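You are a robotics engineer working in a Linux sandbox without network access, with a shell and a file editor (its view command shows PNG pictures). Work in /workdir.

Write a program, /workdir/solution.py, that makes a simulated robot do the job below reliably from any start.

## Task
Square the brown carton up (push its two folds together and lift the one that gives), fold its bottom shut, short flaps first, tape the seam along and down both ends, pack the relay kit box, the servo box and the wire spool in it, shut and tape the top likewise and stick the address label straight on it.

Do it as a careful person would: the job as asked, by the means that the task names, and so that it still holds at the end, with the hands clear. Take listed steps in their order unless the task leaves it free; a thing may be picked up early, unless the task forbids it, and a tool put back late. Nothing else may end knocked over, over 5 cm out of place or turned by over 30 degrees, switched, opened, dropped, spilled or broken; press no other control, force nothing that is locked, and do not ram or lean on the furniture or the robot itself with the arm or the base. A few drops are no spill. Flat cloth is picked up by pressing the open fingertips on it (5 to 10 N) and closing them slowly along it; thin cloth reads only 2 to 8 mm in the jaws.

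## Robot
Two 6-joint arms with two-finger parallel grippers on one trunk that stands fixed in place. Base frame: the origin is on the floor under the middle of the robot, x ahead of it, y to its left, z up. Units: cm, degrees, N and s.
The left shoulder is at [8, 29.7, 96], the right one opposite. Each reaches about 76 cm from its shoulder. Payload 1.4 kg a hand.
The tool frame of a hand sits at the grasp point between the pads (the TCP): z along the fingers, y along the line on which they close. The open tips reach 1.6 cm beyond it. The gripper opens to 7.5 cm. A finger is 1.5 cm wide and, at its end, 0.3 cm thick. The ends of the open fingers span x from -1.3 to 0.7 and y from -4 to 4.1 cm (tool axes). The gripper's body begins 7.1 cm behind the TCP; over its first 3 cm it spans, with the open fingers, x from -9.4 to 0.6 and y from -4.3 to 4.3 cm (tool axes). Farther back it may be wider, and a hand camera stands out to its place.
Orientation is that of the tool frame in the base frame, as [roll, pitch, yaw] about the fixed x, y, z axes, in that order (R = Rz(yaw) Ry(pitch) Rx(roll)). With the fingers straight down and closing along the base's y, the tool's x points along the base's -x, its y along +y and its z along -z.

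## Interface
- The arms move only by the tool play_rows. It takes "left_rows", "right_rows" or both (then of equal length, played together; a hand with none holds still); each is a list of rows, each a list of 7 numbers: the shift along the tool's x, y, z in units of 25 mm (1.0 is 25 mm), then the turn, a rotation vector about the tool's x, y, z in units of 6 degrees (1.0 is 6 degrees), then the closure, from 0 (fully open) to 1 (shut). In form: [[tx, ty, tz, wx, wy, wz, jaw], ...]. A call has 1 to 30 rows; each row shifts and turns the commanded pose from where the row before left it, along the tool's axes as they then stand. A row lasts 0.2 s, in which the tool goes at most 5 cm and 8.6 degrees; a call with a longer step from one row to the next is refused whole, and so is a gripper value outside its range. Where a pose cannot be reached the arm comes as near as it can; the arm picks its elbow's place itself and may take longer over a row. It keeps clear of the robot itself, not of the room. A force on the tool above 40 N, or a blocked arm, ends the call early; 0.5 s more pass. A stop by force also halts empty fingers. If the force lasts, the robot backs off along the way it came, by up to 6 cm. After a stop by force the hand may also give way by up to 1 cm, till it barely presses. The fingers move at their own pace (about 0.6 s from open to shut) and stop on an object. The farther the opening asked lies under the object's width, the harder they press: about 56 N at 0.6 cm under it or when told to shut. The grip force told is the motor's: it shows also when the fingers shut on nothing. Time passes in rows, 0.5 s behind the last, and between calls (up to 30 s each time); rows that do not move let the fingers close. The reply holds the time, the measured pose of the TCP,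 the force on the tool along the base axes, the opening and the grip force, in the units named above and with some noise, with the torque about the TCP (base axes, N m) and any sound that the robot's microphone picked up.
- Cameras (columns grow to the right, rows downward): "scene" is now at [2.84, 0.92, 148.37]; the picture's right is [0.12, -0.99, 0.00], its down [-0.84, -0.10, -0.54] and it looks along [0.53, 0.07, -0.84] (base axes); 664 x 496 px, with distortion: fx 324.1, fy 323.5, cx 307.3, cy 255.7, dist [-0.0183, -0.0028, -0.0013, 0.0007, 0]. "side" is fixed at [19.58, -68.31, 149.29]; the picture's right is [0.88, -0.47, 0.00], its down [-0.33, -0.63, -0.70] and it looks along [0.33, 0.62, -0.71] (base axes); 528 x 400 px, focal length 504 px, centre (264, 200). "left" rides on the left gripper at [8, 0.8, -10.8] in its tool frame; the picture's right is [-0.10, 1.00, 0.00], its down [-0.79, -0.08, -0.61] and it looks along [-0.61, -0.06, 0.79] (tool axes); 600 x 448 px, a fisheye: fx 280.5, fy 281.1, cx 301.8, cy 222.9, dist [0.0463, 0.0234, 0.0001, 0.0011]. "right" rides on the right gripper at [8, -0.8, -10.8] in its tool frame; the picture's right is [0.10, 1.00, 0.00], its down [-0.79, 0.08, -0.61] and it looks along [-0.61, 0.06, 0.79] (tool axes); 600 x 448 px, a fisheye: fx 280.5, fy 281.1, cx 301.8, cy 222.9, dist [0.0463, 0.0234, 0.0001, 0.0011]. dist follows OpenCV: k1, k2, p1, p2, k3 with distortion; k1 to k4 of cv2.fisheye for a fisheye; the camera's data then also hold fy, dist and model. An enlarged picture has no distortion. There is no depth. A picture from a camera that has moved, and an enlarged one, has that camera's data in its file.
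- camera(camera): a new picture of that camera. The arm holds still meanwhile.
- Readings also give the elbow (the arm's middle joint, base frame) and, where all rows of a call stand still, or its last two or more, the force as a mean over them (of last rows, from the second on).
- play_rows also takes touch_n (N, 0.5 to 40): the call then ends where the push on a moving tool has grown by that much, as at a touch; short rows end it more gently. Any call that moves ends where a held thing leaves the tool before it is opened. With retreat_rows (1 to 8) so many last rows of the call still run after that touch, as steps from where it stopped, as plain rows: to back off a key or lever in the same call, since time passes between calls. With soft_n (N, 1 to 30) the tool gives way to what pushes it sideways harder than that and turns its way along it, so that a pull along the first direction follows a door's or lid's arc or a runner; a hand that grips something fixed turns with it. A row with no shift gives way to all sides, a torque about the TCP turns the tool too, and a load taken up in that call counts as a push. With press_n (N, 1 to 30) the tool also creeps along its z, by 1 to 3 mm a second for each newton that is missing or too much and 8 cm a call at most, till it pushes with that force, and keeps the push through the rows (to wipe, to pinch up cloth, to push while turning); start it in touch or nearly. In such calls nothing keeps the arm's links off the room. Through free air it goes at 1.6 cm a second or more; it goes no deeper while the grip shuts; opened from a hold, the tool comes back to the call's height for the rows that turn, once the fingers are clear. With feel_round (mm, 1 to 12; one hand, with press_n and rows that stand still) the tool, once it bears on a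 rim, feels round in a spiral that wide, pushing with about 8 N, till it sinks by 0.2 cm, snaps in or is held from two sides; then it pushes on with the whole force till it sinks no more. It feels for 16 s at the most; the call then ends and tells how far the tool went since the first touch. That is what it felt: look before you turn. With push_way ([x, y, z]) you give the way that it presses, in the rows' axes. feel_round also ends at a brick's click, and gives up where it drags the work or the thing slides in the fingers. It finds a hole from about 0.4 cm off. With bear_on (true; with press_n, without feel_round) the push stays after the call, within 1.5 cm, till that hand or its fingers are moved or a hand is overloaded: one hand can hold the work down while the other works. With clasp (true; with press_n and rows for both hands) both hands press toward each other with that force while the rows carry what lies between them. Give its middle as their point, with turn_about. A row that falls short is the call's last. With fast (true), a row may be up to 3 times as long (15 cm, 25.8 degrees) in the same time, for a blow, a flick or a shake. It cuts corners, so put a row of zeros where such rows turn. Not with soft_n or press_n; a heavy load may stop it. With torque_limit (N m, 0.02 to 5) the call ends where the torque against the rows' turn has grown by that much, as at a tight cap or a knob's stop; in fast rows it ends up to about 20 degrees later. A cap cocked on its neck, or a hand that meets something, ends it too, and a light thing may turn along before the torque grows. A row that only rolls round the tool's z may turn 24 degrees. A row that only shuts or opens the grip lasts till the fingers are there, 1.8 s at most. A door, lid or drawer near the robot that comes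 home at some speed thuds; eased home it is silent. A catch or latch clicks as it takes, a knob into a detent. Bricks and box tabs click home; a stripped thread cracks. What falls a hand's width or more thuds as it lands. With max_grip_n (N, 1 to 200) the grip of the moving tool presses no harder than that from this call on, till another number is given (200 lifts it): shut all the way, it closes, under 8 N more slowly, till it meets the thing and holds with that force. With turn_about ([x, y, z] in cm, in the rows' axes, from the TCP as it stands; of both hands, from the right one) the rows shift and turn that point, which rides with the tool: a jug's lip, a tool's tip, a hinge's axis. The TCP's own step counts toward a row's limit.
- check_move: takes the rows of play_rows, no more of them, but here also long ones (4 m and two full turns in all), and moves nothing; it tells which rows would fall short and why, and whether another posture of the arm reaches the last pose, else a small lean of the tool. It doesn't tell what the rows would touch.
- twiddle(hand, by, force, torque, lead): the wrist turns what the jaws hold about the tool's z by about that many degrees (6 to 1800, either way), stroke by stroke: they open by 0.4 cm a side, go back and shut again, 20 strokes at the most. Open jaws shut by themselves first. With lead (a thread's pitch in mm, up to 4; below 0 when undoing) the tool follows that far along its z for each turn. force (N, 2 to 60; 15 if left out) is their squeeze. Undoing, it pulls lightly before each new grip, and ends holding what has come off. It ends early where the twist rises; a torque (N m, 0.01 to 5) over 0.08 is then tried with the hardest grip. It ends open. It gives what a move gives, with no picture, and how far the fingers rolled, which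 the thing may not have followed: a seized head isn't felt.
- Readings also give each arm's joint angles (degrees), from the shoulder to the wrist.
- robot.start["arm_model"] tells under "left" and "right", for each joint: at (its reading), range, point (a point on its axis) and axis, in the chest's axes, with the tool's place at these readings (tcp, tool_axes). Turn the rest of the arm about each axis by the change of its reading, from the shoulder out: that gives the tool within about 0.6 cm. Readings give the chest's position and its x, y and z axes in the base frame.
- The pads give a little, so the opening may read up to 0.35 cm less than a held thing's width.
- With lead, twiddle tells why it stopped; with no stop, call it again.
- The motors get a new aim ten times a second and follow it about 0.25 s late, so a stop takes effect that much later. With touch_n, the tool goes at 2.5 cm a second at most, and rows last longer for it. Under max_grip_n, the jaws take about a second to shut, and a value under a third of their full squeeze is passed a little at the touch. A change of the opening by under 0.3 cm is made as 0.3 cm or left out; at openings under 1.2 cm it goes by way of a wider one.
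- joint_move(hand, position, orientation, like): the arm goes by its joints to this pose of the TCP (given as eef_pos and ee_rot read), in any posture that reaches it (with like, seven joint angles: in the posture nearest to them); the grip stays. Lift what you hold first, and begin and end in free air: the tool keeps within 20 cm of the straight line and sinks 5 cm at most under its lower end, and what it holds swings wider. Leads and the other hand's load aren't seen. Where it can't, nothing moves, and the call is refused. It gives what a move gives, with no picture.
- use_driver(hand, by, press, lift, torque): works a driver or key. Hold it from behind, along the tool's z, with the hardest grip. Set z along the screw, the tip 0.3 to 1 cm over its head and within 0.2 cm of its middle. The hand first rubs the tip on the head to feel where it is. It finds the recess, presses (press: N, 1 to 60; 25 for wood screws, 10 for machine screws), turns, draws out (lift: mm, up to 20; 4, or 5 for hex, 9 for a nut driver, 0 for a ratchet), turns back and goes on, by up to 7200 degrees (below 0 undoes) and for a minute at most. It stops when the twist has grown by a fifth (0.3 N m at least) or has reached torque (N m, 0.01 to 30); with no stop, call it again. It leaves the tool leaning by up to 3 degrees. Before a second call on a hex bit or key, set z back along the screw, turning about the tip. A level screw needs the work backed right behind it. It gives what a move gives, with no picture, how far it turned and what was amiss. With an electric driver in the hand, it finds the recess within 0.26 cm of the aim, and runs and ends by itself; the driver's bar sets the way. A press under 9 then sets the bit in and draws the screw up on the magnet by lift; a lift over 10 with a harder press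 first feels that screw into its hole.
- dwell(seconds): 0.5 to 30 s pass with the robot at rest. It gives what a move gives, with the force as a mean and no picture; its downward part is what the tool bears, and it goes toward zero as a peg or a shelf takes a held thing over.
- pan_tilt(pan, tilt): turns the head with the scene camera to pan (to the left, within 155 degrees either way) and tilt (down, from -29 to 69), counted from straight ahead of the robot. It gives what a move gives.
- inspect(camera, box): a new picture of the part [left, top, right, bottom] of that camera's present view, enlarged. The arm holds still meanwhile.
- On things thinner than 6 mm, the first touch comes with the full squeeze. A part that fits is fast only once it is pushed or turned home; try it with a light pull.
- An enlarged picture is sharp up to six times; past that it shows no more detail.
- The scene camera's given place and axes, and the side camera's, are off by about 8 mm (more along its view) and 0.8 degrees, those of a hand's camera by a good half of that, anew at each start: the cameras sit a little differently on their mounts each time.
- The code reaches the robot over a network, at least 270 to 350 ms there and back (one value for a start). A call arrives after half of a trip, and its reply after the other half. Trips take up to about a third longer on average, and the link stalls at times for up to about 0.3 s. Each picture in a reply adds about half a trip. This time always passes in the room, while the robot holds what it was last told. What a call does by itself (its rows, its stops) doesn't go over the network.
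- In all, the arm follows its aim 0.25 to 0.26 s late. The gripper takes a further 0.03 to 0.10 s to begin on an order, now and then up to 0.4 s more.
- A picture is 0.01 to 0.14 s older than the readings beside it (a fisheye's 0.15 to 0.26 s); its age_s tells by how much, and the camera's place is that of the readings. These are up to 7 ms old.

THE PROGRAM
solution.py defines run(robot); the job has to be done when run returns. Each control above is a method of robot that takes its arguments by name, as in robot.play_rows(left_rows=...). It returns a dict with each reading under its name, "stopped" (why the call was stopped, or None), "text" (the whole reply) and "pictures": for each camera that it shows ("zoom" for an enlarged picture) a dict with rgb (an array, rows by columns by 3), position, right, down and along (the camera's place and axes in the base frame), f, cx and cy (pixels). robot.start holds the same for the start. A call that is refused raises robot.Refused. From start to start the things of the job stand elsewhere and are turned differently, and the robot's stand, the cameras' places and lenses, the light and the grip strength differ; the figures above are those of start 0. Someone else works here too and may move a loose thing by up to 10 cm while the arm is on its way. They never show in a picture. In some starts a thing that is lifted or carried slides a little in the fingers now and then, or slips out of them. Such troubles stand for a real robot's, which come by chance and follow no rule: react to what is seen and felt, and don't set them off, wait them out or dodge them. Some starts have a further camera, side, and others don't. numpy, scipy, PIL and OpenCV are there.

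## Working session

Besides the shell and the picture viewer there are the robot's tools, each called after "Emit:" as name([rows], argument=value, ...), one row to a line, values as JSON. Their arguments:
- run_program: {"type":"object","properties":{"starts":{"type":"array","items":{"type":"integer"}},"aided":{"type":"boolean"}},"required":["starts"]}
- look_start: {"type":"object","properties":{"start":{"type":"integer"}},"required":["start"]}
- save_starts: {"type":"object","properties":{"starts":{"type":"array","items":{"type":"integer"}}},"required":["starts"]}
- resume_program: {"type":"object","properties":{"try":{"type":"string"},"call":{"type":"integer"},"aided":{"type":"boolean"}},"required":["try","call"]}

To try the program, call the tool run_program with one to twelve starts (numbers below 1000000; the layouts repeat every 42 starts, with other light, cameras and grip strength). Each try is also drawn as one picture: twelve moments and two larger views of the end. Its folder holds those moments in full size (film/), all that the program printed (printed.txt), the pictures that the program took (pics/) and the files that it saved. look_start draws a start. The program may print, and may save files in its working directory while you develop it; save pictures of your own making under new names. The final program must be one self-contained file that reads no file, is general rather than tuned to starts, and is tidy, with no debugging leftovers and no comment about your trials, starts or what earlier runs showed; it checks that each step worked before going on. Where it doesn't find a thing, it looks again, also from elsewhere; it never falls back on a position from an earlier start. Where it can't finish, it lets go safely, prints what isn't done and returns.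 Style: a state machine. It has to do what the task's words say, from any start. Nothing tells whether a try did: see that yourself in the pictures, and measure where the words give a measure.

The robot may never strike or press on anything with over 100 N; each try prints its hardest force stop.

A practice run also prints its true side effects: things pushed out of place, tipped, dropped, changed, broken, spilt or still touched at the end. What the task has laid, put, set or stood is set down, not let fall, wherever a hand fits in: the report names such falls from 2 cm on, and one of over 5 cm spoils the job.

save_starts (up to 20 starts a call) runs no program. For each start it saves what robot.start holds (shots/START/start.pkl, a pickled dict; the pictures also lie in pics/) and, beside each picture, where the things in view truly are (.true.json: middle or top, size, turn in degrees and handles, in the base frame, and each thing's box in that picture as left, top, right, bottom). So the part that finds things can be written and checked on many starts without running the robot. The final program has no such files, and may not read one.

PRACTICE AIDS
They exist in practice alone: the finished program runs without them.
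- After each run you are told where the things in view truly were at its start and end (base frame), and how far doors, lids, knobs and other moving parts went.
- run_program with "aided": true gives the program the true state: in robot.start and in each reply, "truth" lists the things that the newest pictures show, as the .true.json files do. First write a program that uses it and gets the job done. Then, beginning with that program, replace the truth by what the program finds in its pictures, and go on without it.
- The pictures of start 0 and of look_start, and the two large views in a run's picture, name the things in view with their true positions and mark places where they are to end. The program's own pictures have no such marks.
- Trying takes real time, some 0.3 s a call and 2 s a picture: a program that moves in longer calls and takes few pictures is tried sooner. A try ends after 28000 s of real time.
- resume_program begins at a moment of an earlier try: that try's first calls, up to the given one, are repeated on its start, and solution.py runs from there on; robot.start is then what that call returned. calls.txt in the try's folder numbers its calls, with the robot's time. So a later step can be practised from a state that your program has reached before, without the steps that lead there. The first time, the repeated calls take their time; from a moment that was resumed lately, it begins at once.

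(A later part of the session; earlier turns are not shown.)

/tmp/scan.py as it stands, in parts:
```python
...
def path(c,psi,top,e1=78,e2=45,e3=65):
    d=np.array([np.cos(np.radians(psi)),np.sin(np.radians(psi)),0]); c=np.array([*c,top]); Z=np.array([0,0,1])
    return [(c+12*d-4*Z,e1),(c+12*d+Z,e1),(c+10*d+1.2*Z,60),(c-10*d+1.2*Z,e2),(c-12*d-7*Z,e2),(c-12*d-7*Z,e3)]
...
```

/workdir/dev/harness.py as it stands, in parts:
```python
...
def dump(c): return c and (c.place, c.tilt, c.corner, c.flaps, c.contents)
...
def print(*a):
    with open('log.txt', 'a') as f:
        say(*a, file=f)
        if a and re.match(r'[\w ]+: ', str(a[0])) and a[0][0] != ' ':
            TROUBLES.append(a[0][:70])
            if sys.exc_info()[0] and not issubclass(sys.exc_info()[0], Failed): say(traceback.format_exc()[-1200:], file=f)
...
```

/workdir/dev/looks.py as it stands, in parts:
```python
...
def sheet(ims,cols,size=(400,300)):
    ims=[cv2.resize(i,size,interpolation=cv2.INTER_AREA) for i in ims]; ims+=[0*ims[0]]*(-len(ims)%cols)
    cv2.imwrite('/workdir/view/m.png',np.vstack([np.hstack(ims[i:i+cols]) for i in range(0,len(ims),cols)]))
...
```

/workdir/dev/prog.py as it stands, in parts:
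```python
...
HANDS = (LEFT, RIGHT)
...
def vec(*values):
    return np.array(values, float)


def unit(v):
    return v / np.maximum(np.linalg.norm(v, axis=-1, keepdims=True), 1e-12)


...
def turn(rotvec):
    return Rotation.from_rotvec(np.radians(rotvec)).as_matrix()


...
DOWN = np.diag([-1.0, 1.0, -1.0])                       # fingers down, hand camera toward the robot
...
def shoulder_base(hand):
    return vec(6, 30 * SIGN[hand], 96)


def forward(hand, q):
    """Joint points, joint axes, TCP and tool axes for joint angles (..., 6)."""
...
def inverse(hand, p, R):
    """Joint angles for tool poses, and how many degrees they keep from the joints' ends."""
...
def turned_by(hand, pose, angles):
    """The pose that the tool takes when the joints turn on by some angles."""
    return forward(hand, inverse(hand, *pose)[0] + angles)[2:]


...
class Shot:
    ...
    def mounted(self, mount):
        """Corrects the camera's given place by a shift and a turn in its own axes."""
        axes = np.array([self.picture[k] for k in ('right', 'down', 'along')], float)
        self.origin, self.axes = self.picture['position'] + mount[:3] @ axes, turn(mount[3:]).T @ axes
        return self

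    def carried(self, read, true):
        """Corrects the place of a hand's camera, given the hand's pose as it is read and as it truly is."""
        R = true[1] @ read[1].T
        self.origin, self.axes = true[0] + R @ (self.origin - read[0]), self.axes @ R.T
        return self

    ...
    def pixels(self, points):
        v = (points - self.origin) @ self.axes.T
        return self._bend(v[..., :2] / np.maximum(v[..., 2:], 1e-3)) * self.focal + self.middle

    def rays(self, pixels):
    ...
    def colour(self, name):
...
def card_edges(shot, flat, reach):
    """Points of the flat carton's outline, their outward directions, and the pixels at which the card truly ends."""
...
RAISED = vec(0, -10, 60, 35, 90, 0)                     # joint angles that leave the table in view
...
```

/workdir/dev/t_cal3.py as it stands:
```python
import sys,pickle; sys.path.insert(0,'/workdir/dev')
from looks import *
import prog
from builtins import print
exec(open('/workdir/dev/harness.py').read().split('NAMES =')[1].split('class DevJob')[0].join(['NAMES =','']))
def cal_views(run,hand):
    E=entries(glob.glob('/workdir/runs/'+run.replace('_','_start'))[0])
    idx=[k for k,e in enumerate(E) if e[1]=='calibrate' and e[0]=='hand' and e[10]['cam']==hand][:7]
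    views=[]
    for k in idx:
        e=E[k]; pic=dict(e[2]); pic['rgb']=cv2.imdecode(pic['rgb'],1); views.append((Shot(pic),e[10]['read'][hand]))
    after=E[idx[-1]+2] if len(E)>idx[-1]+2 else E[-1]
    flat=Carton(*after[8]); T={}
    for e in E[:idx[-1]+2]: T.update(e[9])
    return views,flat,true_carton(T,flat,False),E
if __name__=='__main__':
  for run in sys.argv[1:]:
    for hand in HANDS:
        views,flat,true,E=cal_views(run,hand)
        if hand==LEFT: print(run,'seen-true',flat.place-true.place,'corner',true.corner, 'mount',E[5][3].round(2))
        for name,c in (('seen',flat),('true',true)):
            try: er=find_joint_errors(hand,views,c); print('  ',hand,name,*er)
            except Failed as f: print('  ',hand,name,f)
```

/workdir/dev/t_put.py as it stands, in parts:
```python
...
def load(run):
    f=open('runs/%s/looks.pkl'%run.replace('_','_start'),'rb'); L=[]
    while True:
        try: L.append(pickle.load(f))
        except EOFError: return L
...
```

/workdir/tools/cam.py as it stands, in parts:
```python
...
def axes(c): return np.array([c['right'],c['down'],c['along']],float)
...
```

```bash
cd /workdir && cat dev/t_tips.py; cat > dev/t_cal4.py <<'E'
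import sys; sys.path.insert(0,'/workdir/dev')
from t_cal3 import *
def fit(hand,views,flat,reaches=(6,3,1.5)):
    def corrected(errors): return [shot.mounted(errors[6:]).carried(read, turned_by(hand, read, errors[:6])) for shot, read in views]
    def misfit(errors):
        parts = [((shot.origin + shot.rays(pixels) * np.linalg.norm(rim - shot.origin, axis=-1, keepdims=True) - rim) * out).sum(-1) for shot, (rim, out, pixels) in zip(corrected(errors), edges)]
        return np.concatenate(parts + [0.4 * errors / vec(1.5, 1.5, 1.5, 4, 4, 4, 0.4, 0.4, 0.4, 0.5, 0.5, 0.5)])
    errors = np.zeros(12)
    for reach in reaches:
        edges = [card_edges(shot, flat, reach) for shot in corrected(errors)]
        errors = optimize.least_squares(misfit, errors, loss='soft_l1', f_scale=reach / 6).x
        off=np.abs(misfit(errors)[:-12]); print(reach,errors,len(off),(off<.5).sum(),np.median(off).round(2) if len(off) else 0,[len(e[0]) for e in edges])
    return corrected(errors),edges
ims=[]
for a in sys.argv[1:]:
    run,hand=a.split(':'); views,flat,true,E=cal_views(run,hand); S,ed=fit(hand,views,flat)
    for s,(rim,out,px) in zip(S,ed):
        im=s.picture['rgb'][:,:,::-1].copy(); im[s.colour('card')]//=2
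        for p in s.pixels(s.rim(flat.points.reshape(-1,3),200)[0]): cv2.circle(im,tuple(np.clip(p,-99,999).astype(int).tolist()),1,(0,255,0),-1)
        for p in px: cv2.circle(im,tuple(p.astype(int).tolist()),2,(0,0,255),-1)
        ims.append(im)
    ims.append(0*im)
sheet(ims,4,(400,300))
E
python3 dev/t_cal4.py 071_23:right 071_17:right
```

```text
import sys; sys.path[:0]=['/workdir/dev']
from surv import *
np.set_printoptions(precision=2,suppress=True,linewidth=170,legacy='1.25')
ims=[]
for s in S:
    L=log(s); T=truth(s); shot=Shot(L[0][3]['scene'])
    try: v,res=solve_cam(shot,T)
    except Exception as e: print(s,'skip',repr(e)); continue
    print(s,v,[round(float(np.abs(r).mean()),2) for r in res])
    e=L[6]; z=Shot(e[3]['zoom'],np.zeros(6),shot.grey)
    # same mount in base axes
    A0=np.array([L[0][3]['scene'][k] for k in('right','down','along')]); Rb=shot.axes.T@A0
    z.origin=shot.origin; z.axes=z.axes@Rb.T
    im=z.picture['rgb'][:,:,::-1].copy()
    row=[]
    for h in HANDS:
        p,R=e[1][h]
        for sy in(-1,1):
            P=np.array([p+R@vec(x,sy*3.9,1.6) for x in(-.55,.65)]); u=z.pixels(P)
            cv2.line(im,tuple(u[0].astype(int)),tuple(u[1].astype(int)),(0,0,255),1)
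        u=z.pixels(p).astype(int); r=int(7*z.scale(p))
        c=np.pad(im,((200,200),(200,200),(0,0)))[u[1]+200-r:u[1]+200+r,u[0]+200-r:u[0]+200+r]; row.append(cv2.resize(c,(260,260),interpolation=cv2.INTER_CUBIC))
    ims.append(np.hstack(row))
print(z.picture['rgb'].shape,z.picture['f'],[k for k in z.picture])
ims=ims[:9]
cv2.imwrite('/workdir/view/m.png',np.vstack([np.hstack(ims[i:i+3]) for i in range(0,len(ims)//3*3,3)]))
6 [-2.8 -3.  -0.9  7.8 -1.5 -0.7  0.2 -1.   1.1  0.5 -0.5 -0.2] 382 151 0.63 [57, 57, 57, 56, 47, 44, 64]
3 [-2.7 -2.8 -1.2  8.  -1.6 -0.7  0.2 -0.9  1.4  0.9 -0.4 -0.2] 395 168 0.59 [58, 56, 57, 58, 50, 44, 72]
1.5 [-2.7 -2.5 -1.6  8.2 -1.7 -1.2  0.1 -0.7  1.6  1.2 -0.2 -0.1] 393 182 0.55 [58, 55, 56, 58, 50, 44, 72]
6 [-1.6 -2.6 -0.1  5.1 -0.3 -2.   0.7 -1.   0.5  1.7 -0.2 -0.4] 362 209 0.43 [53, 58, 34, 45, 47, 73, 52]
3 [-1.5 -2.5 -0.1  5.  -0.2 -2.3  0.6 -1.5  0.3  0.9 -0.1 -0.3] 373 235 0.4 [54, 60, 38, 46, 47, 76, 52]
1.5 [-1.4 -2.2 -0.7  5.7 -0.2 -1.9  0.4 -1.7  0.   0.6 -0.1 -0.2] 367 230 0.35 [54, 58, 37, 47, 43, 76, 52]
```

View /workdir/view/m.png

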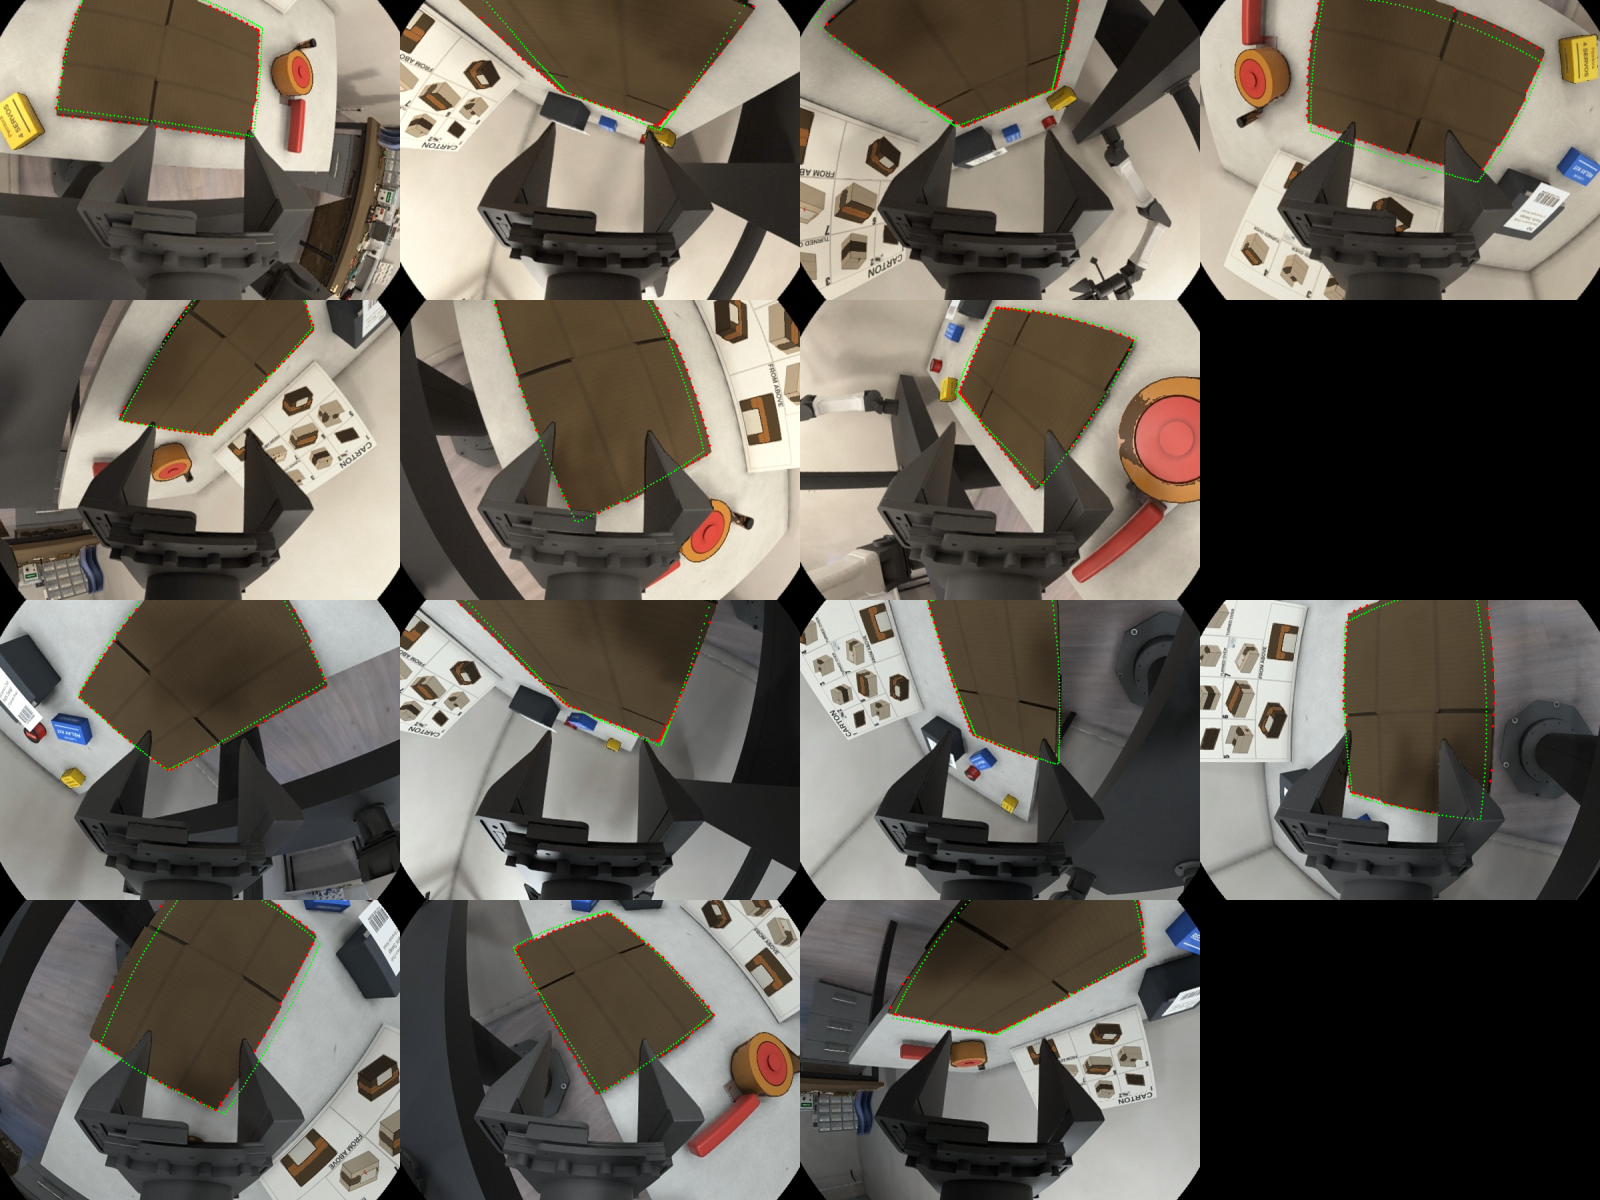

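```bash
cd /workdir && cat > dev/t_cal5.py <<'E'
import sys; sys.path.insert(0,'/workdir/dev')
from t_cal3 import *
def base_fit(hand,views,flat,reaches=(6,3,2.5)):
    def corrected(errors): return [shot.mounted(errors[6:]).carried(read, turned_by(hand, read, errors[:6])) for shot, read in views]
    def misfit(errors):
        parts = [((shot.origin + shot.rays(pixels) * np.linalg.norm(rim - shot.origin, axis=-1, keepdims=True) - rim) * out).sum(-1) for shot, (rim, out, pixels) in zip(corrected(errors), edges)]
        return np.concatenate(parts + [0.4 * errors / vec(1.5, 1.5, 1.5, 4, 4, 4, 0.4, 0.4, 0.4, 0.5, 0.5, 0.5)])
    errors = np.zeros(12)
    for reach in reaches:
        edges = [card_edges(shot, flat, reach) for shot in corrected(errors)]
        errors = optimize.least_squares(misfit, errors, loss='soft_l1', f_scale=reach / 6).x
    out=[]
    for (shot,read),(rim,o,px) in zip(views,edges):
        shot.mounted(np.zeros(6)); rays=shot.rays(px)@shot.axes.T
        out.append(dict(read=read,origin=shot.origin,axes=shot.axes,rays=rays,rim=rim,out=o))
    return errors,out
D={}
for run in sys.argv[2:]:
    for hand in HANDS:
        views,flat,true,E=cal_views(run,hand); D[run,hand]=base_fit(hand,views,true)
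pickle.dump(D,open(sys.argv[1],'wb'))
E
python3 dev/t_cal5.py /tmp/c1.pkl 071_17 071_23 071_37 071_40 071_16 071_24 & python3 dev/t_cal5.py /tmp/c2.pkl 071_19 071_7 071_26 071_29 071_31 071_21; wait
cat > dev/t_cal6.py <<'E'
import sys,pickle; sys.path.insert(0,'/workdir/dev')
from prog import *
np.set_printoptions(precision=1,suppress=True,linewidth=220,legacy='1.25')
D={**pickle.load(open('/tmp/c1.pkl','rb')),**pickle.load(open('/tmp/c2.pkl','rb'))}
def gravity(hand,q):
    pts,ax,p,R=forward(hand,q)
    M=[(0.7,p+R@vec(-3,0,-10.5),6),(0.4,pts[4],4),(0.4,pts[3],3),(1.0,(pts[2]+pts[3])/2,3),(1.2,(pts[1]+pts[2])/2,2)]
    return np.array([sum(np.cross(ax[j],(c-pts[j])/100)@(-9.8*m*Z) for m,c,n in M if j<n) for j in range(6)])
def prep(hand,V):
    for k,v in enumerate(V):
        v['q']=inverse(hand,*v['read'])[0]; v['g']=gravity(hand,v['q'])
        v['dir']=np.sign(v['q']-(V[k-1]['q'] if k else RAISED))
        # camera in tool
        p,R=v['read']; v['co']=R.T@(v['origin']-p); v['ca']=v['axes']@R; v['pR']=forward(hand,v['q'])[2:]
def resid(hand,V,dqs,mount):
    out=[]
    for v,dq in zip(V,dqs):
        p,R=forward(hand,v['q']+dq)[2:]
        o=p+R@(v['co']+mount[:3]@v['ca']); A=turn(mount[3:]).T@v['ca']@R.T
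        out.append(((o+v['rays']@A*np.linalg.norm(v['rim']-o,axis=-1,keepdims=True)-v['rim'])*v['out']).sum(-1))
    return np.concatenate(out)
MODELS={'none':lambda v:np.zeros((0,6)),'flex':lambda v:np.diag(v['g']/vec(1,5,5,1,.6,.2))[1:],'lash':lambda v:np.diag(np.tanh(v['g']/.05))[3:],'dir':lambda v:np.diag(v['dir']),
 'gain':lambda v:np.diag((v['q']-vec(0,30,90,30,90,0))/60),'dir6':lambda v:np.diag(v['dir'])[5:],'dir1':lambda v:np.diag(v['dir'])[:1],'lash+flex':lambda v:np.vstack([MODELS['lash'](v),MODELS['flex'](v)])}
def fit(hand,V,e0,model,sd=2.):
    B=[model(v) for v in V]; n=len(B[0])
    def f(x): return np.r_[resid(hand,V,[x[:6]+x[12:]@b for b in B],x[6:12]),.4*x[:12]/vec(1.5,1.5,1.5,4,4,4,.4,.4,.4,.5,.5,.5),.4*x[12:]/sd]
    r=optimize.least_squares(f,np.r_[e0,np.zeros(n)],loss='soft_l1',f_scale=.25); return r.x,np.abs(r.fun[:-12-n]).mean()
if __name__=='__main__':
  names=sys.argv[1].split(',')
  print(names)
  for (run,hand),(e0,V) in D.items():
    prep(hand,V); R=[fit(hand,V,e0,MODELS[m]) for m in names]
    print(run,hand[0],' '.join('%.2f'%r[1] for r in R),R[-1][0] if len(names)<3 else '')
E
python3 dev/t_cal6.py none,flex,lash,dir,gain,lash+flex
```

```text
['none', 'flex', 'lash', 'dir', 'gain', 'lash+flex']
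071_17 l 0.25 0.12 0.23 0.13 0.11 0.12 
071_17 r 0.48 0.21 0.39 0.34 0.17 0.21 
071_23 l 0.11 0.10 0.11 0.10 0.10 0.09 
071_23 r 0.63 0.21 0.48 0.26 0.22 0.20 
071_37 l 0.15 0.13 0.15 0.11 0.12 0.12 
071_37 r 0.21 0.09 0.16 0.12 0.09 0.09 
071_40 l 0.15 0.12 0.12 0.11 0.11 0.11 
071_40 r 0.14 0.12 0.12 0.13 0.11 0.11 
071_16 l 0.18 0.14 0.18 0.13 0.13 0.14 
071_16 r 0.18 0.10 0.13 0.11 0.10 0.09 
071_24 l 0.15 0.13 0.14 0.14 0.13 0.13 
071_24 r 0.24 0.12 0.14 0.11 0.11 0.11 
071_19 l 0.13 0.09 0.11 0.10 0.09 0.09 
071_19 r 0.28 0.13 0.19 0.15 0.13 0.12 
071_7 l 0.16 0.14 0.15 0.13 0.13 0.14 
071_7 r 0.11 0.09 0.09 0.10 0.09 0.09 
071_26 l 0.10 0.09 0.10 0.10 0.09 0.09 
071_26 r 0.15 0.12 0.13 0.13 0.11 0.11 
071_29 l 0.17 0.15 0.16 0.15 0.14 0.15 
071_29 r 0.13 0.10 0.11 0.11 0.10 0.09 
071_31 l 0.11 0.10 0.11 0.10 0.10 0.10 
071_31 r 0.26 0.10 0.21 0.18 0.10 0.10 
071_21 l 0.22 0.15 0.19 0.15 0.14 0.15 
071_21 r 0.31 0.10 0.19 0.17 0.09 0.10 
```

```bash
cd /workdir && python3 dev/t_cal6.py flex > /tmp/o2 & cd /workdir; python3 dev/t_cal6.py gain; wait; cat /tmp/o2
```

```text
['gain']
071_17 l 0.11 [-1.3  1.2 -2.1  3.5  0.7 -3.4 -0.2 -0.4 -1.  -0.3 -0.1  0.   0.1  0.   1.   0.7  0.1 -0.3]
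071_17 r 0.17 [-1.3  3.  -6.4  6.2 -0.5 -2.8  0.6 -1.4 -0.2 -0.1 -0.1 -0.1 -0.9  0.9  3.5  2.6  1.3 -0.1]
071_23 l 0.10 [-0.1  0.2  0.5 -1.4 -0.4 -2.2  0.2  0.4  0.5 -0.1  0.2  0.1 -0.  -0.2 -0.5 -0.5 -0.2 -0.1]
071_23 r 0.22 [-1.9  1.7 -7.4  8.4 -1.4  0.3  0.5 -1.7  1.1 -0.1 -0.5 -0.7 -0.5  2.1  4.6  2.7  0.9 -0. ]
071_37 l 0.12 [-1.1  0.6  0.1  0.7 -0.2 -0.8 -0.3 -1.   0.3 -0.2  0.   0.1  0.6  0.4  0.4  0.   0.2 -0.2]
071_37 r 0.09 [ 0.2 -0.3  1.7 -3.5  0.5  0.9  0.1  0.2 -0.8 -0.1  0.1  0.1  0.3  0.5 -0.2  0.2  0.4  0.1]
071_40 l 0.11 [-1.9  2.3 -2.1  2.9 -1.5 -1.2  0.   0.5  1.  -0.6  0.4  0.2  0.2 -0.3  0.9  1.   0.4  0.1]
071_40 r 0.11 [-1.8  0.1  1.5 -0.8 -3.5  1.6  0.1  0.6 -0.7 -0.4  0.2  0.2 -0.2 -1.  -1.5 -1.3  0.3  0.1]
071_16 l 0.13 [-0.4 -0.3  1.5 -2.7 -0.5 -1.3 -0.1  0.7  0.3 -0.5  0.4  0.5  0.9  0.3 -0.4 -0.3  0.3 -0.1]
071_16 r 0.10 [-0.1 -0.2 -0.7  1.3  0.6 -3.8 -0.  -0.4  0.9  0.5  0.2  0.1  0.5  0.7  0.7 -0.3  0.3 -0.1]
071_24 l 0.13 [-0.4 -0.3  1.2 -1.5 -0.6 -1.3 -0.2  0.4 -1.  -0.3 -0.6 -0.1  0.4 -0.  -0.5 -0.4 -0.  -0.2]
071_24 r 0.11 [-0.1  0.1 -0.9  1.2  1.2 -4.   0.1  0.   0.5  0.2  0.3  0.1  0.1  0.1  0.7  0.2  0.6 -0.1]
071_19 l 0.09 [-0.3  0.4 -0.3  1.   0.4 -3.  -0.4  0.4  0.3 -0.2  0.1  0.3 -0.1 -0.4  0.  -0.   0.  -0.2]
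071_19 r 0.13 [-1.6  1.6 -3.   4.2 -1.2 -1.1  0.  -0.4  1.  -0.2 -0.2 -0.1 -0.3  0.6  1.6  0.8  0.8  0.1]
071_7 l 0.13 [-2.5  1.  -0.2  2.7 -0.7  0.9 -0.3 -0.1  0.7 -0.5 -0.2 -0.1  1.1 -0.8 -0.4 -0.3  1.2 -0.2]
071_7 r 0.09 [-0.8 -0.6  1.4 -1.5 -2.1 -1.4 -0.1  0.3  0.  -0.5  0.2  0.1 -0.2 -0.5 -1.  -1.2  0.   0.1]
071_26 l 0.09 [-0.5 -0.7  1.  -1.   0.3  1.1  0.1  0.1 -0.7 -0.5 -0.1 -0.1  0.8  0.9  0.6  0.4 -0.3 -0.1]
071_26 r 0.11 [-0.3 -0.7  1.8 -2.4 -0.5 -1.6  0.2  0.1 -1.2 -0.8  0.2  0.   0.  -0.  -0.4 -0.3  0.5 -0. ]
071_29 l 0.14 [ 0.6 -0.6  0.4 -2.4  2.7 -0.9  0.   0.4  0.6 -0.1  0.   0.   0.9  1.5  1.1  0.9  0.4 -0.5]
071_29 r 0.10 [ 0.2  0.   0.3 -0.8  0.4 -4.3  0.1  0.2 -0.8 -0.1  0.4  0.1 -0.3  0.2  0.3  0.2  0.5  0.1]
071_31 l 0.10 [-0.9 -0.4  1.3 -0.9 -0.1  3.5 -0.1  0.3 -1.4 -0.7  0.2  0.1  0.8  0.9  0.2 -0.1  0.1 -0.3]
071_31 r 0.10 [ 1.   2.2 -3.1  3.1  3.9 -0.6  0.1 -0.3 -0.   0.1 -0.2 -0.2 -0.1 -0.4  0.9  0.6  0.5 -0.1]
071_21 l 0.14 [-0.3 -1.6  2.  -3.  -1.   3.6 -0.1  0.2  0.8 -0.4  0.   0.   0.7  1.5  0.6  0.5 -0.8 -0.3]
071_21 r 0.09 [ 0.  -0.2 -1.9  1.7  0.7 -0.3 -0.2 -0.4  0.9  0.5  0.1  0.1 -0.5  0.6  2.   1.3  1.5 -0.5]
['flex']
071_17 l 0.12 [-1.2  1.9 -1.5  3.   0.7 -3.3 -0.3 -0.4 -1.  -0.3 -0.   0.1 -0.6  0.2  0.1 -0.3  0.7]
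071_17 r 0.21 [-1.9  3.3  0.4  5.1 -0.7 -3.3  0.6 -1.2  0.2 -0.  -0.1 -0.2 -1.8 -2.9 -0.8 -2.6  0.3]
071_23 l 0.10 [-0.1 -0.2 -0.  -1.4 -0.4 -2.1  0.2  0.4  0.5 -0.1  0.2  0.1  0.3  0.1  0.6  0.3  0.2]
071_23 r 0.21 [-2.5  6.4 -0.   6.3 -1.5 -0.8  0.3 -1.1  0.4 -0.4 -0.2 -0.3 -3.4 -3.6 -2.7 -3.6 -2.9]
071_37 l 0.13 [-0.7  1.3  0.3  0.5 -0.3 -0.9 -0.3 -0.9  0.2 -0.3 -0.   0.1 -0.3 -0.3  0.2  0.1  0.5]
071_37 r 0.09 [ 0.3 -1.4  1.1 -3.   0.5  0.9  0.   0.2 -0.8 -0.2  0.1  0.1  0.7  0.2  0.1 -0.3 -0.6]
071_40 l 0.12 [-1.8  2.2 -2.1  2.6 -1.5 -1.3  0.1  0.5  1.  -0.7  0.4  0.2 -0.4  1.   0.4 -0.3 -0.3]
071_40 r 0.12 [-1.8 -0.4  0.1 -0.7 -3.4  2.   0.1  0.6 -0.7 -0.5  0.1  0.1  0.6  0.4  0.6 -0.6 -0.4]
071_16 l 0.14 [ 0.3 -0.5  0.3 -2.2 -0.7 -1.4 -0.1  0.8  0.  -0.6  0.3  0.4  0.6 -0.2  0.7  0.3  0.5]
071_16 r 0.10 [ 0.1  0.4  0.2  0.8  0.6 -3.8 -0.1 -0.2  0.7  0.5  0.3  0.1 -0.  -1.   0.9 -0.7  0.3]
071_24 l 0.13 [-0.1 -0.   0.1 -1.4 -0.7 -1.3 -0.2  0.5 -1.2 -0.3 -0.5 -0.1  0.2  0.4  0.3  0.   1.2]
071_24 r 0.12 [-0.1  1.1 -0.1  0.8  1.2 -4.   0.2  0.1  0.4  0.   0.2  0.  -0.6 -0.3 -0.1 -1.2 -0.2]
071_19 l 0.09 [-0.4  0.4 -0.2  0.9  0.5 -3.1 -0.4  0.4  0.4 -0.2  0.1  0.3 -0.2  0.2  0.3 -0.   0.5]
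071_19 r 0.13 [-1.9  3.1 -0.1  3.1 -1.2 -1.2 -0.  -0.3  0.8 -0.5 -0.1 -0.1 -1.2 -1.3 -0.7 -2.1 -1.6]
071_7 l 0.14 [-1.8  2.  -0.6  2.6 -0.9  0.7 -0.3 -0.   0.7 -0.7 -0.3 -0.1 -0.5  0.2 -0.4 -0.9 -0.4]
071_7 r 0.09 [-0.8 -1.2  1.1 -1.7 -2.1 -1.1 -0.1  0.3  0.1 -0.4  0.1  0.1  0.3  0.1  0.4 -0.1  1.3]
071_26 l 0.09 [ 0.1 -0.1  0.8 -1.1  0.3  1.2  0.1  0.2 -1.  -0.5 -0.1 -0.1 -0.  -0.2 -0.   0.9  0.8]
071_26 r 0.12 [-0.2 -1.   1.1 -2.1 -0.5 -1.3  0.2  0.  -1.2 -0.9  0.1 -0.   0.2  0.3 -0.  -0.7  1.9]
071_29 l 0.15 [ 1.4 -0.9  0.4 -3.   2.7 -0.8  0.   0.7  0.4 -0.2  0.1  0.1  0.4 -0.   0.5 -0.1  1.3]
071_29 r 0.10 [ 0.1 -0.5  1.2 -0.8  0.4 -4.2 -0.   0.1 -0.8 -0.2  0.4  0.2  0.1 -0.3  0.2 -0.9 -1. ]
071_31 l 0.10 [-0.3 -0.2  0.4 -1.3 -0.1  3.5 -0.1  0.5 -1.8 -0.8  0.2  0.1  0.4  0.1  0.6 -0.   0.6]
071_31 r 0.10 [ 0.9  3.9 -1.9  2.7  3.8 -0.7  0.1 -0.2 -0.1  0.  -0.1 -0.2 -1.1 -0.3 -1.  -1.3  0.2]
071_21 l 0.15 [ 0.4 -1.   1.6 -2.7 -1.1  3.8 -0.2  0.6  0.4 -0.2  0.   0.1  0.4 -0.7 -0.6  1.   1.5]
071_21 r 0.10 [ 0.   2.6  0.3  2.6  0.8 -0.2 -0.1 -0.6  1.1  0.1  0.1  0.1 -2.  -2.2 -0.5 -2.3 -0.7]
```

```bash
cd /workdir && cat > dev/t_cal7.py <<'E'
import sys; sys.path.insert(0,'/workdir/dev')
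from t_cal6 import *
# general model: extra twists attached to link j (0 = base .. 6 = tool)
def link_frames(hand,q):
    pts,ax,p,R=forward(hand,q); F=[(shoulder_base(hand),np.eye(3))]
    for j in range(6):
        nxt=pts[j+1]-pts[j] if j<4 else (R[:,2] if j==4 else R[:,0])
        u=unit(nxt-ax[j]*(nxt@ax[j])); F.append((pts[j],np.stack([u,np.cross(ax[j],u),ax[j]],-1)))
    return F
def resid2(hand,V,x,extra):
    out=[]
    for v in V:
        p,R=forward(hand,v['q']+x[:6])[2:]
        for (link,kind,k),a in zip(extra,x[12:]):
            o,A=v['F'][link]
            if kind=='t': p=p+a*A[:,k]
            elif kind=='r': T=turn(a*A[:,k]); p,R=o+T@(p-o),T@R
            elif kind=='o': R=turn(a*A[:,k])@R
        o=p+R@(v['co']+x[6:9]@v['ca']); A=turn(x[9:12]).T@v['ca']@R.T
        out.append(((o+v['rays']@A*np.linalg.norm(v['rim']-o,axis=-1,keepdims=True)-v['rim'])*v['out']).sum(-1))
    return np.concatenate(out)
def fit2(hand,V,e0,extra,sd=2.):
    n=len(extra)
    def f(x): return np.r_[resid2(hand,V,x,extra),.4*x[:12]/vec(1.5,1.5,1.5,4,4,4,.4,.4,.4,.5,.5,.5),.4*x[12:]/sd]
    r=optimize.least_squares(f,np.r_[e0,np.zeros(n)],loss='soft_l1',f_scale=.25); return r.x,np.abs(r.fun[:-12-n]).mean()
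EX={'none':[],'bt':[(0,'t',k) for k in range(3)],'br':[(0,'r',k) for k in range(2)],'bo':[(0,'o',k) for k in range(3)],'len':[(j,'t',0) for j in (2,3,4)],'tw':[(j,'r',0) for j in (1,2,3,4)]}
if __name__=='__main__':
  names=sys.argv[1].split(','); print(names)
  for (run,hand),(e0,V) in D.items():
    prep(hand,V)
    for v in V: v['F']=link_frames(hand,v['q'])
    R=[fit2(hand,V,e0,sum((EX[k] for k in m.split('+')),[])) for m in names]
    print(run,hand[0],' '.join('%.2f'%r[1] for r in R),R[-1][0])
E
python3 dev/t_cal7.py none,br,bo,len,tw,bt
```

```text
['none', 'br', 'bo', 'len', 'tw', 'bt']
071_17 l 0.25 0.24 0.23 0.11 0.20 0.10 [-0.1 -0.3  0.4  3.1  0.6 -2.3 -0.2 -0.  -1.5 -0.4  0.   0.2  1.6 -0.1 -0.4]
071_17 r 0.48 0.38 0.39 0.19 0.39 0.12 [ 0.7 -0.1  1.8  3.4 -0.6 -1.1  0.3 -0.3 -1.   0.3 -0.1 -0.2  3.  -0.4  0.6]
071_23 l 0.11 0.09 0.10 0.10 0.10 0.09 [-0.8  0.9 -0.2 -1.4 -0.3 -2.6  0.1  0.5  0.5  0.   0.2  0.2 -0.6 -0.4  0.2]
071_23 r 0.63 0.48 0.52 0.26 0.58 0.15 [-0.2  0.1  1.1  6.  -1.7  1.2 -0.1  0.3 -0.7 -0.2 -0.1 -0.   3.4 -0.3  0. ]
071_37 l 0.15 0.15 0.15 0.12 0.15 0.12 [-0.8  0.3  0.9  0.5 -0.3 -0.9 -0.3 -0.6 -0.2 -0.3  0.   0.1  0.4 -0.7 -0.2]
071_37 r 0.21 0.21 0.21 0.10 0.21 0.10 [ 0.2  0.4  0.1 -3.   0.5  0.6  0.  -0.3 -0.2 -0.2  0.2  0.1 -0.9 -0.2  0.5]
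071_40 l 0.15 0.15 0.13 0.11 0.12 0.11 [-0.8  0.3 -0.3  3.1 -1.7 -0.7  0.1  0.8  0.9 -0.4  0.4  0.2  1.   0.3 -0.6]
071_40 r 0.14 0.12 0.11 0.12 0.12 0.12 [-1.1  0.4  0.6 -1.1 -3.7  2.3  0.   0.2 -0.5 -0.7  0.2  0.2  0.2 -0.8  0.3]
071_16 l 0.18 0.17 0.17 0.14 0.18 0.13 [-0.6  1.2 -0.3 -2.4 -0.7 -2.1 -0.2  0.7  0.3 -0.4  0.3  0.4 -1.1 -0.2  0.3]
071_16 r 0.18 0.15 0.15 0.10 0.17 0.12 [-0.3  0.5  0.5  0.1  0.6 -4.   0.2  0.1  0.2  0.4  0.1  0.   0.6  0.6  0.2]
071_24 l 0.15 0.15 0.15 0.14 0.14 0.14 [-0.4  1.   0.1 -1.6 -0.7 -1.4 -0.2  0.4 -1.2 -0.3 -0.5 -0.1 -0.3 -0.   0.4]
071_24 r 0.24 0.23 0.23 0.12 0.21 0.12 [ 0.3 -0.6  1.9  0.   1.3 -3.8  0.1  0.5  0.1 -0.1  0.3  0.1  1.2  0.2  0.3]
071_19 l 0.13 0.13 0.12 0.09 0.12 0.09 [-0.1 -0.2  0.6  0.9  0.4 -2.8 -0.3  0.7  0.1 -0.1  0.1  0.3  0.6 -0.2 -0.2]
071_19 r 0.28 0.25 0.24 0.14 0.26 0.11 [-0.2 -0.2  1.5  2.5 -1.5  0.1 -0.1  0.4  0.4 -0.  -0.2 -0.1  2.  -0.5  0. ]
071_7 l 0.16 0.15 0.15 0.14 0.15 0.12 [-0.9  0.7  0.3  2.7 -1.1  1.3 -0.1 -0.1  0.4 -1.1 -0.3 -0.2  1.2  0.2  0.1]
071_7 r 0.11 0.10 0.10 0.10 0.10 0.10 [-0.7 -0.7  1.1 -1.9 -2.1 -1.1  0.   0.1  0.3 -0.4  0.1  0.  -0.3 -0.2  0.1]
071_26 l 0.10 0.09 0.10 0.10 0.10 0.09 [-0.4  0.3 -0.1 -0.9  0.3  0.8  0.1  0.5 -1.  -0.4 -0.1 -0.1 -0.5 -0.2 -0.3]
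071_26 r 0.15 0.13 0.12 0.12 0.13 0.12 [-1.  -0.8  1.  -1.9 -0.5 -2.1  0.1 -0.2 -0.8 -0.6  0.3  0.2 -0.6  0.5  0.2]
071_29 l 0.17 0.15 0.15 0.15 0.16 0.13 [ 0.   0.4  0.  -3.   2.7 -1.6 -0.2  0.5  0.5 -0.4  0.2  0.3 -1.4 -0.8  0.2]
071_29 r 0.13 0.10 0.10 0.12 0.12 0.12 [ 0.  -0.2  0.9 -0.7  0.4 -4.2  0.1  0.  -0.8 -0.3  0.3  0.1  0.3  0.   0.3]
071_31 l 0.11 0.11 0.10 0.10 0.11 0.11 [-0.8  0.6  0.3 -0.9 -0.1  3.1 -0.2  0.5 -1.7 -0.7  0.2  0.1 -0.5 -0.2  0. ]
071_31 r 0.26 0.24 0.23 0.10 0.23 0.09 [ 0.7  0.3 -0.4  3.1  3.9 -0.6  0.1 -0.  -0.6 -0.2 -0.1 -0.2  1.2  0.6 -0.4]
071_21 l 0.22 0.21 0.20 0.15 0.18 0.13 [-0.7  0.6 -0.5 -3.1 -0.7  2.6 -0.3  0.5  0.7 -0.3 -0.   0.  -1.7  0.2 -0.1]
071_21 r 0.31 0.25 0.27 0.11 0.27 0.11 [ 0.  -0.3  0.8  2.5  0.7 -0.  -0.1 -0.1  0.2 -0.4  0.   0.1  1.5  0.3 -0.3]
```

```bash
cd /workdir && head -2 runs/071_start17/text.txt | cut -c1-200; cat > dev/t_cal8.py <<'E'
import sys; sys.path.insert(0,'/workdir/dev')
from t_cal7 import *
F={}
for (run,hand),(e0,V) in D.items():
    prep(hand,V)
    for v in V: v['F']=link_frames(hand,v['q'])
    F[run,hand]=fit2(hand,V,e0,EX['bt'],4)[0]
def err(hand,x,q): return forward(hand,q+x[:6])[2]+x[12:]-forward(hand,q)[2]
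for hand in HANDS:
    X_=[x for (r,h),x in F.items() if h==hand]
    r=optimize.least_squares(lambda q:np.concatenate([err(hand,x,q) for x in X_]),vec(20,20,86,73,90,10))
    print(hand,'q_ref',r.x,'pose',forward(hand,r.x)[2],forward(hand,r.x)[3][:,2],'rms',np.sqrt((r.fun.reshape(-1,3)**2).mean(0)).round(2))
    print(np.round(r.fun.reshape(-1,3),1).T)
    print('sd of params',np.std(X_,0).round(2),'mean',np.mean(X_,0).round(2))
import re
for (run,hand),x in F.items():
    l=open('/workdir/runs/%s/text.txt'%run.replace('_','_start')).readline()
    p=np.array(re.search(hand[0]+r' m\[(.*?)\]',l)[1].split(),float); q=inverse(hand,p,DOWN)[0]
    print(run,hand[0],p,err(hand,x,q))
E
python3 dev/t_cal8.py
```

```text
@1 play_rows {} l m[ 33.   22.1 100. ] aim[ 33.   22.1 100. ] F[ 0.2  0.1 -0.6] w7.5 r m[ 26.5  -6.4 100. ] aim[ 26.5  -6.4 100. ] F[-0.5 -1.   0. ] w7.5 
@2 play_rows {} l m[ 42.5  29.9 139.6] aim[ 42.6  30.  140.1] F[ 2.1 -0.7  6.5] w7.5 r m[ 42.6 -30.1 139.6] aim[ 42.6 -30.  140.1] F[-1.4  1.6 -4.7] w7.5 
left q_ref [ -1.2 -16.5 113.4  84.8  93.4  35.8] pose [ 21.3  28.7 100.3] [-0.   0.1 -1. ] rms [0.1 0.2 0.3]
[[ 0.  -0.1 -0.2 -0.1 -0.   0.3 -0.2  0.2 -0.  -0.2 -0.  -0.1]
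 [ 0.2 -0.1 -0.5  0.  -0.1 -0.1  0.1  0.1 -0.1  0.1 -0.2  0.1]
 [-0.2 -0.1 -0.5 -0.2 -0.   0.  -0.3  0.1 -0.5 -0.1 -0.3 -0.3]]
sd of params [0.3 0.4 0.4 2.2 1.1 2.  0.1 0.4 0.9 0.3 0.2 0.2 1.  0.3 0.3] mean [-0.5  0.5  0.1 -0.2 -0.1 -0.6 -0.1  0.4 -0.2 -0.4  0.1  0.1 -0.1 -0.2 -0. ]
right q_ref [ -0.   25.8 125.1  26.4  82.7 -43.9] pose [ 34.6 -30.9  76.8] [ 0.   0.1 -1. ] rms [0.1 0.2 0.2]
[[ 0.2 -0.1  0.1 -0.   0.2  0.2 -0.1 -0.  -0.2  0.2  0.1  0. ]
 [-0.   0.2 -0.2 -0.1  0.  -0.3 -0.2  0.   0.  -0.3 -0.2  0.1]
 [ 0.3  0.1  0.2 -0.1 -0.2  0.1 -0.2  0.   0.2  0.1 -0.2 -0.2]]
sd of params [0.6 0.4 0.6 2.6 1.9 2.  0.1 0.2 0.5 0.3 0.2 0.1 1.3 0.4 0.3] mean [-0.1 -0.1  0.9  0.8 -0.2 -1.1  0.   0.1 -0.3 -0.2  0.1  0.   0.9 -0.   0.1]
071_17 l [ 33.   22.1 100. ] [ 0.2  0.6 -0.2]
071_17 r [ 26.5  -6.4 100. ] [ 1.1 -1.6  0.2]
071_23 l [34.3 20.1 95.5] [ 0.1 -0.1 -0.3]
071_23 r [ 31.4 -13.2 101.8] [ 0.7 -1.2  0.3]
071_37 l [31.  12.6 95.6] [ 0.1 -0.  -0.6]
071_37 r [ 25.3 -10.  101.1] [0.1 0.6 0.1]
071_40 l [29.7 35.2 95.5] [-0.1  0.  -0.3]
071_40 r [27.3  2.  95.6] [ 0.2 -0.2  0. ]
071_16 l [33.4 21.4 95.5] [ 0.  -0.2 -0.3]
071_16 r [26.9 -5.5 95.6] [ 0.7 -0.2 -0.3]
071_24 l [ 30.   15.3 100.3] [ 0.3 -0.3 -0.2]
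071_24 r [ 29.9 -14.8 101. ] [ 0.6 -0.7 -0.2]
071_19 l [ 28.4  17.9 102. ] [ 0.1  0.4 -0.3]
071_19 r [27.3 -2.4 95.6] [ 0.6 -1.5 -0.2]
071_7 l [31.1 12.3 95.6] [ 0.3  0.9 -0.1]
071_7 r [ 30.9 -12.8  98.6] [-0.1  0.1 -0. ]
071_26 l [34.7 19.2 95.5] [ 0.  -0.2 -0.5]
071_26 r [26.4 -7.4 98.7] [-0.1  0.3  0.1]
071_29 l [30.8 13.5 95.5] [ 0.  -0.7 -0.2]
071_29 r [ 30.6 -13.2  95.6] [ 0.2 -0.4  0. ]
071_31 l [33.2 21.4 98.3] [-0.1 -0.2 -0.4]
071_31 r [ 27.   -5.3 100.8] [ 0.9 -0.8 -0.3]
071_21 l [27.   4.1 95.6] [-0.5 -0.9 -0.3]
071_21 r [ 32.2 -30.4  99.1] [ 0.2  0.2 -0.2]
```

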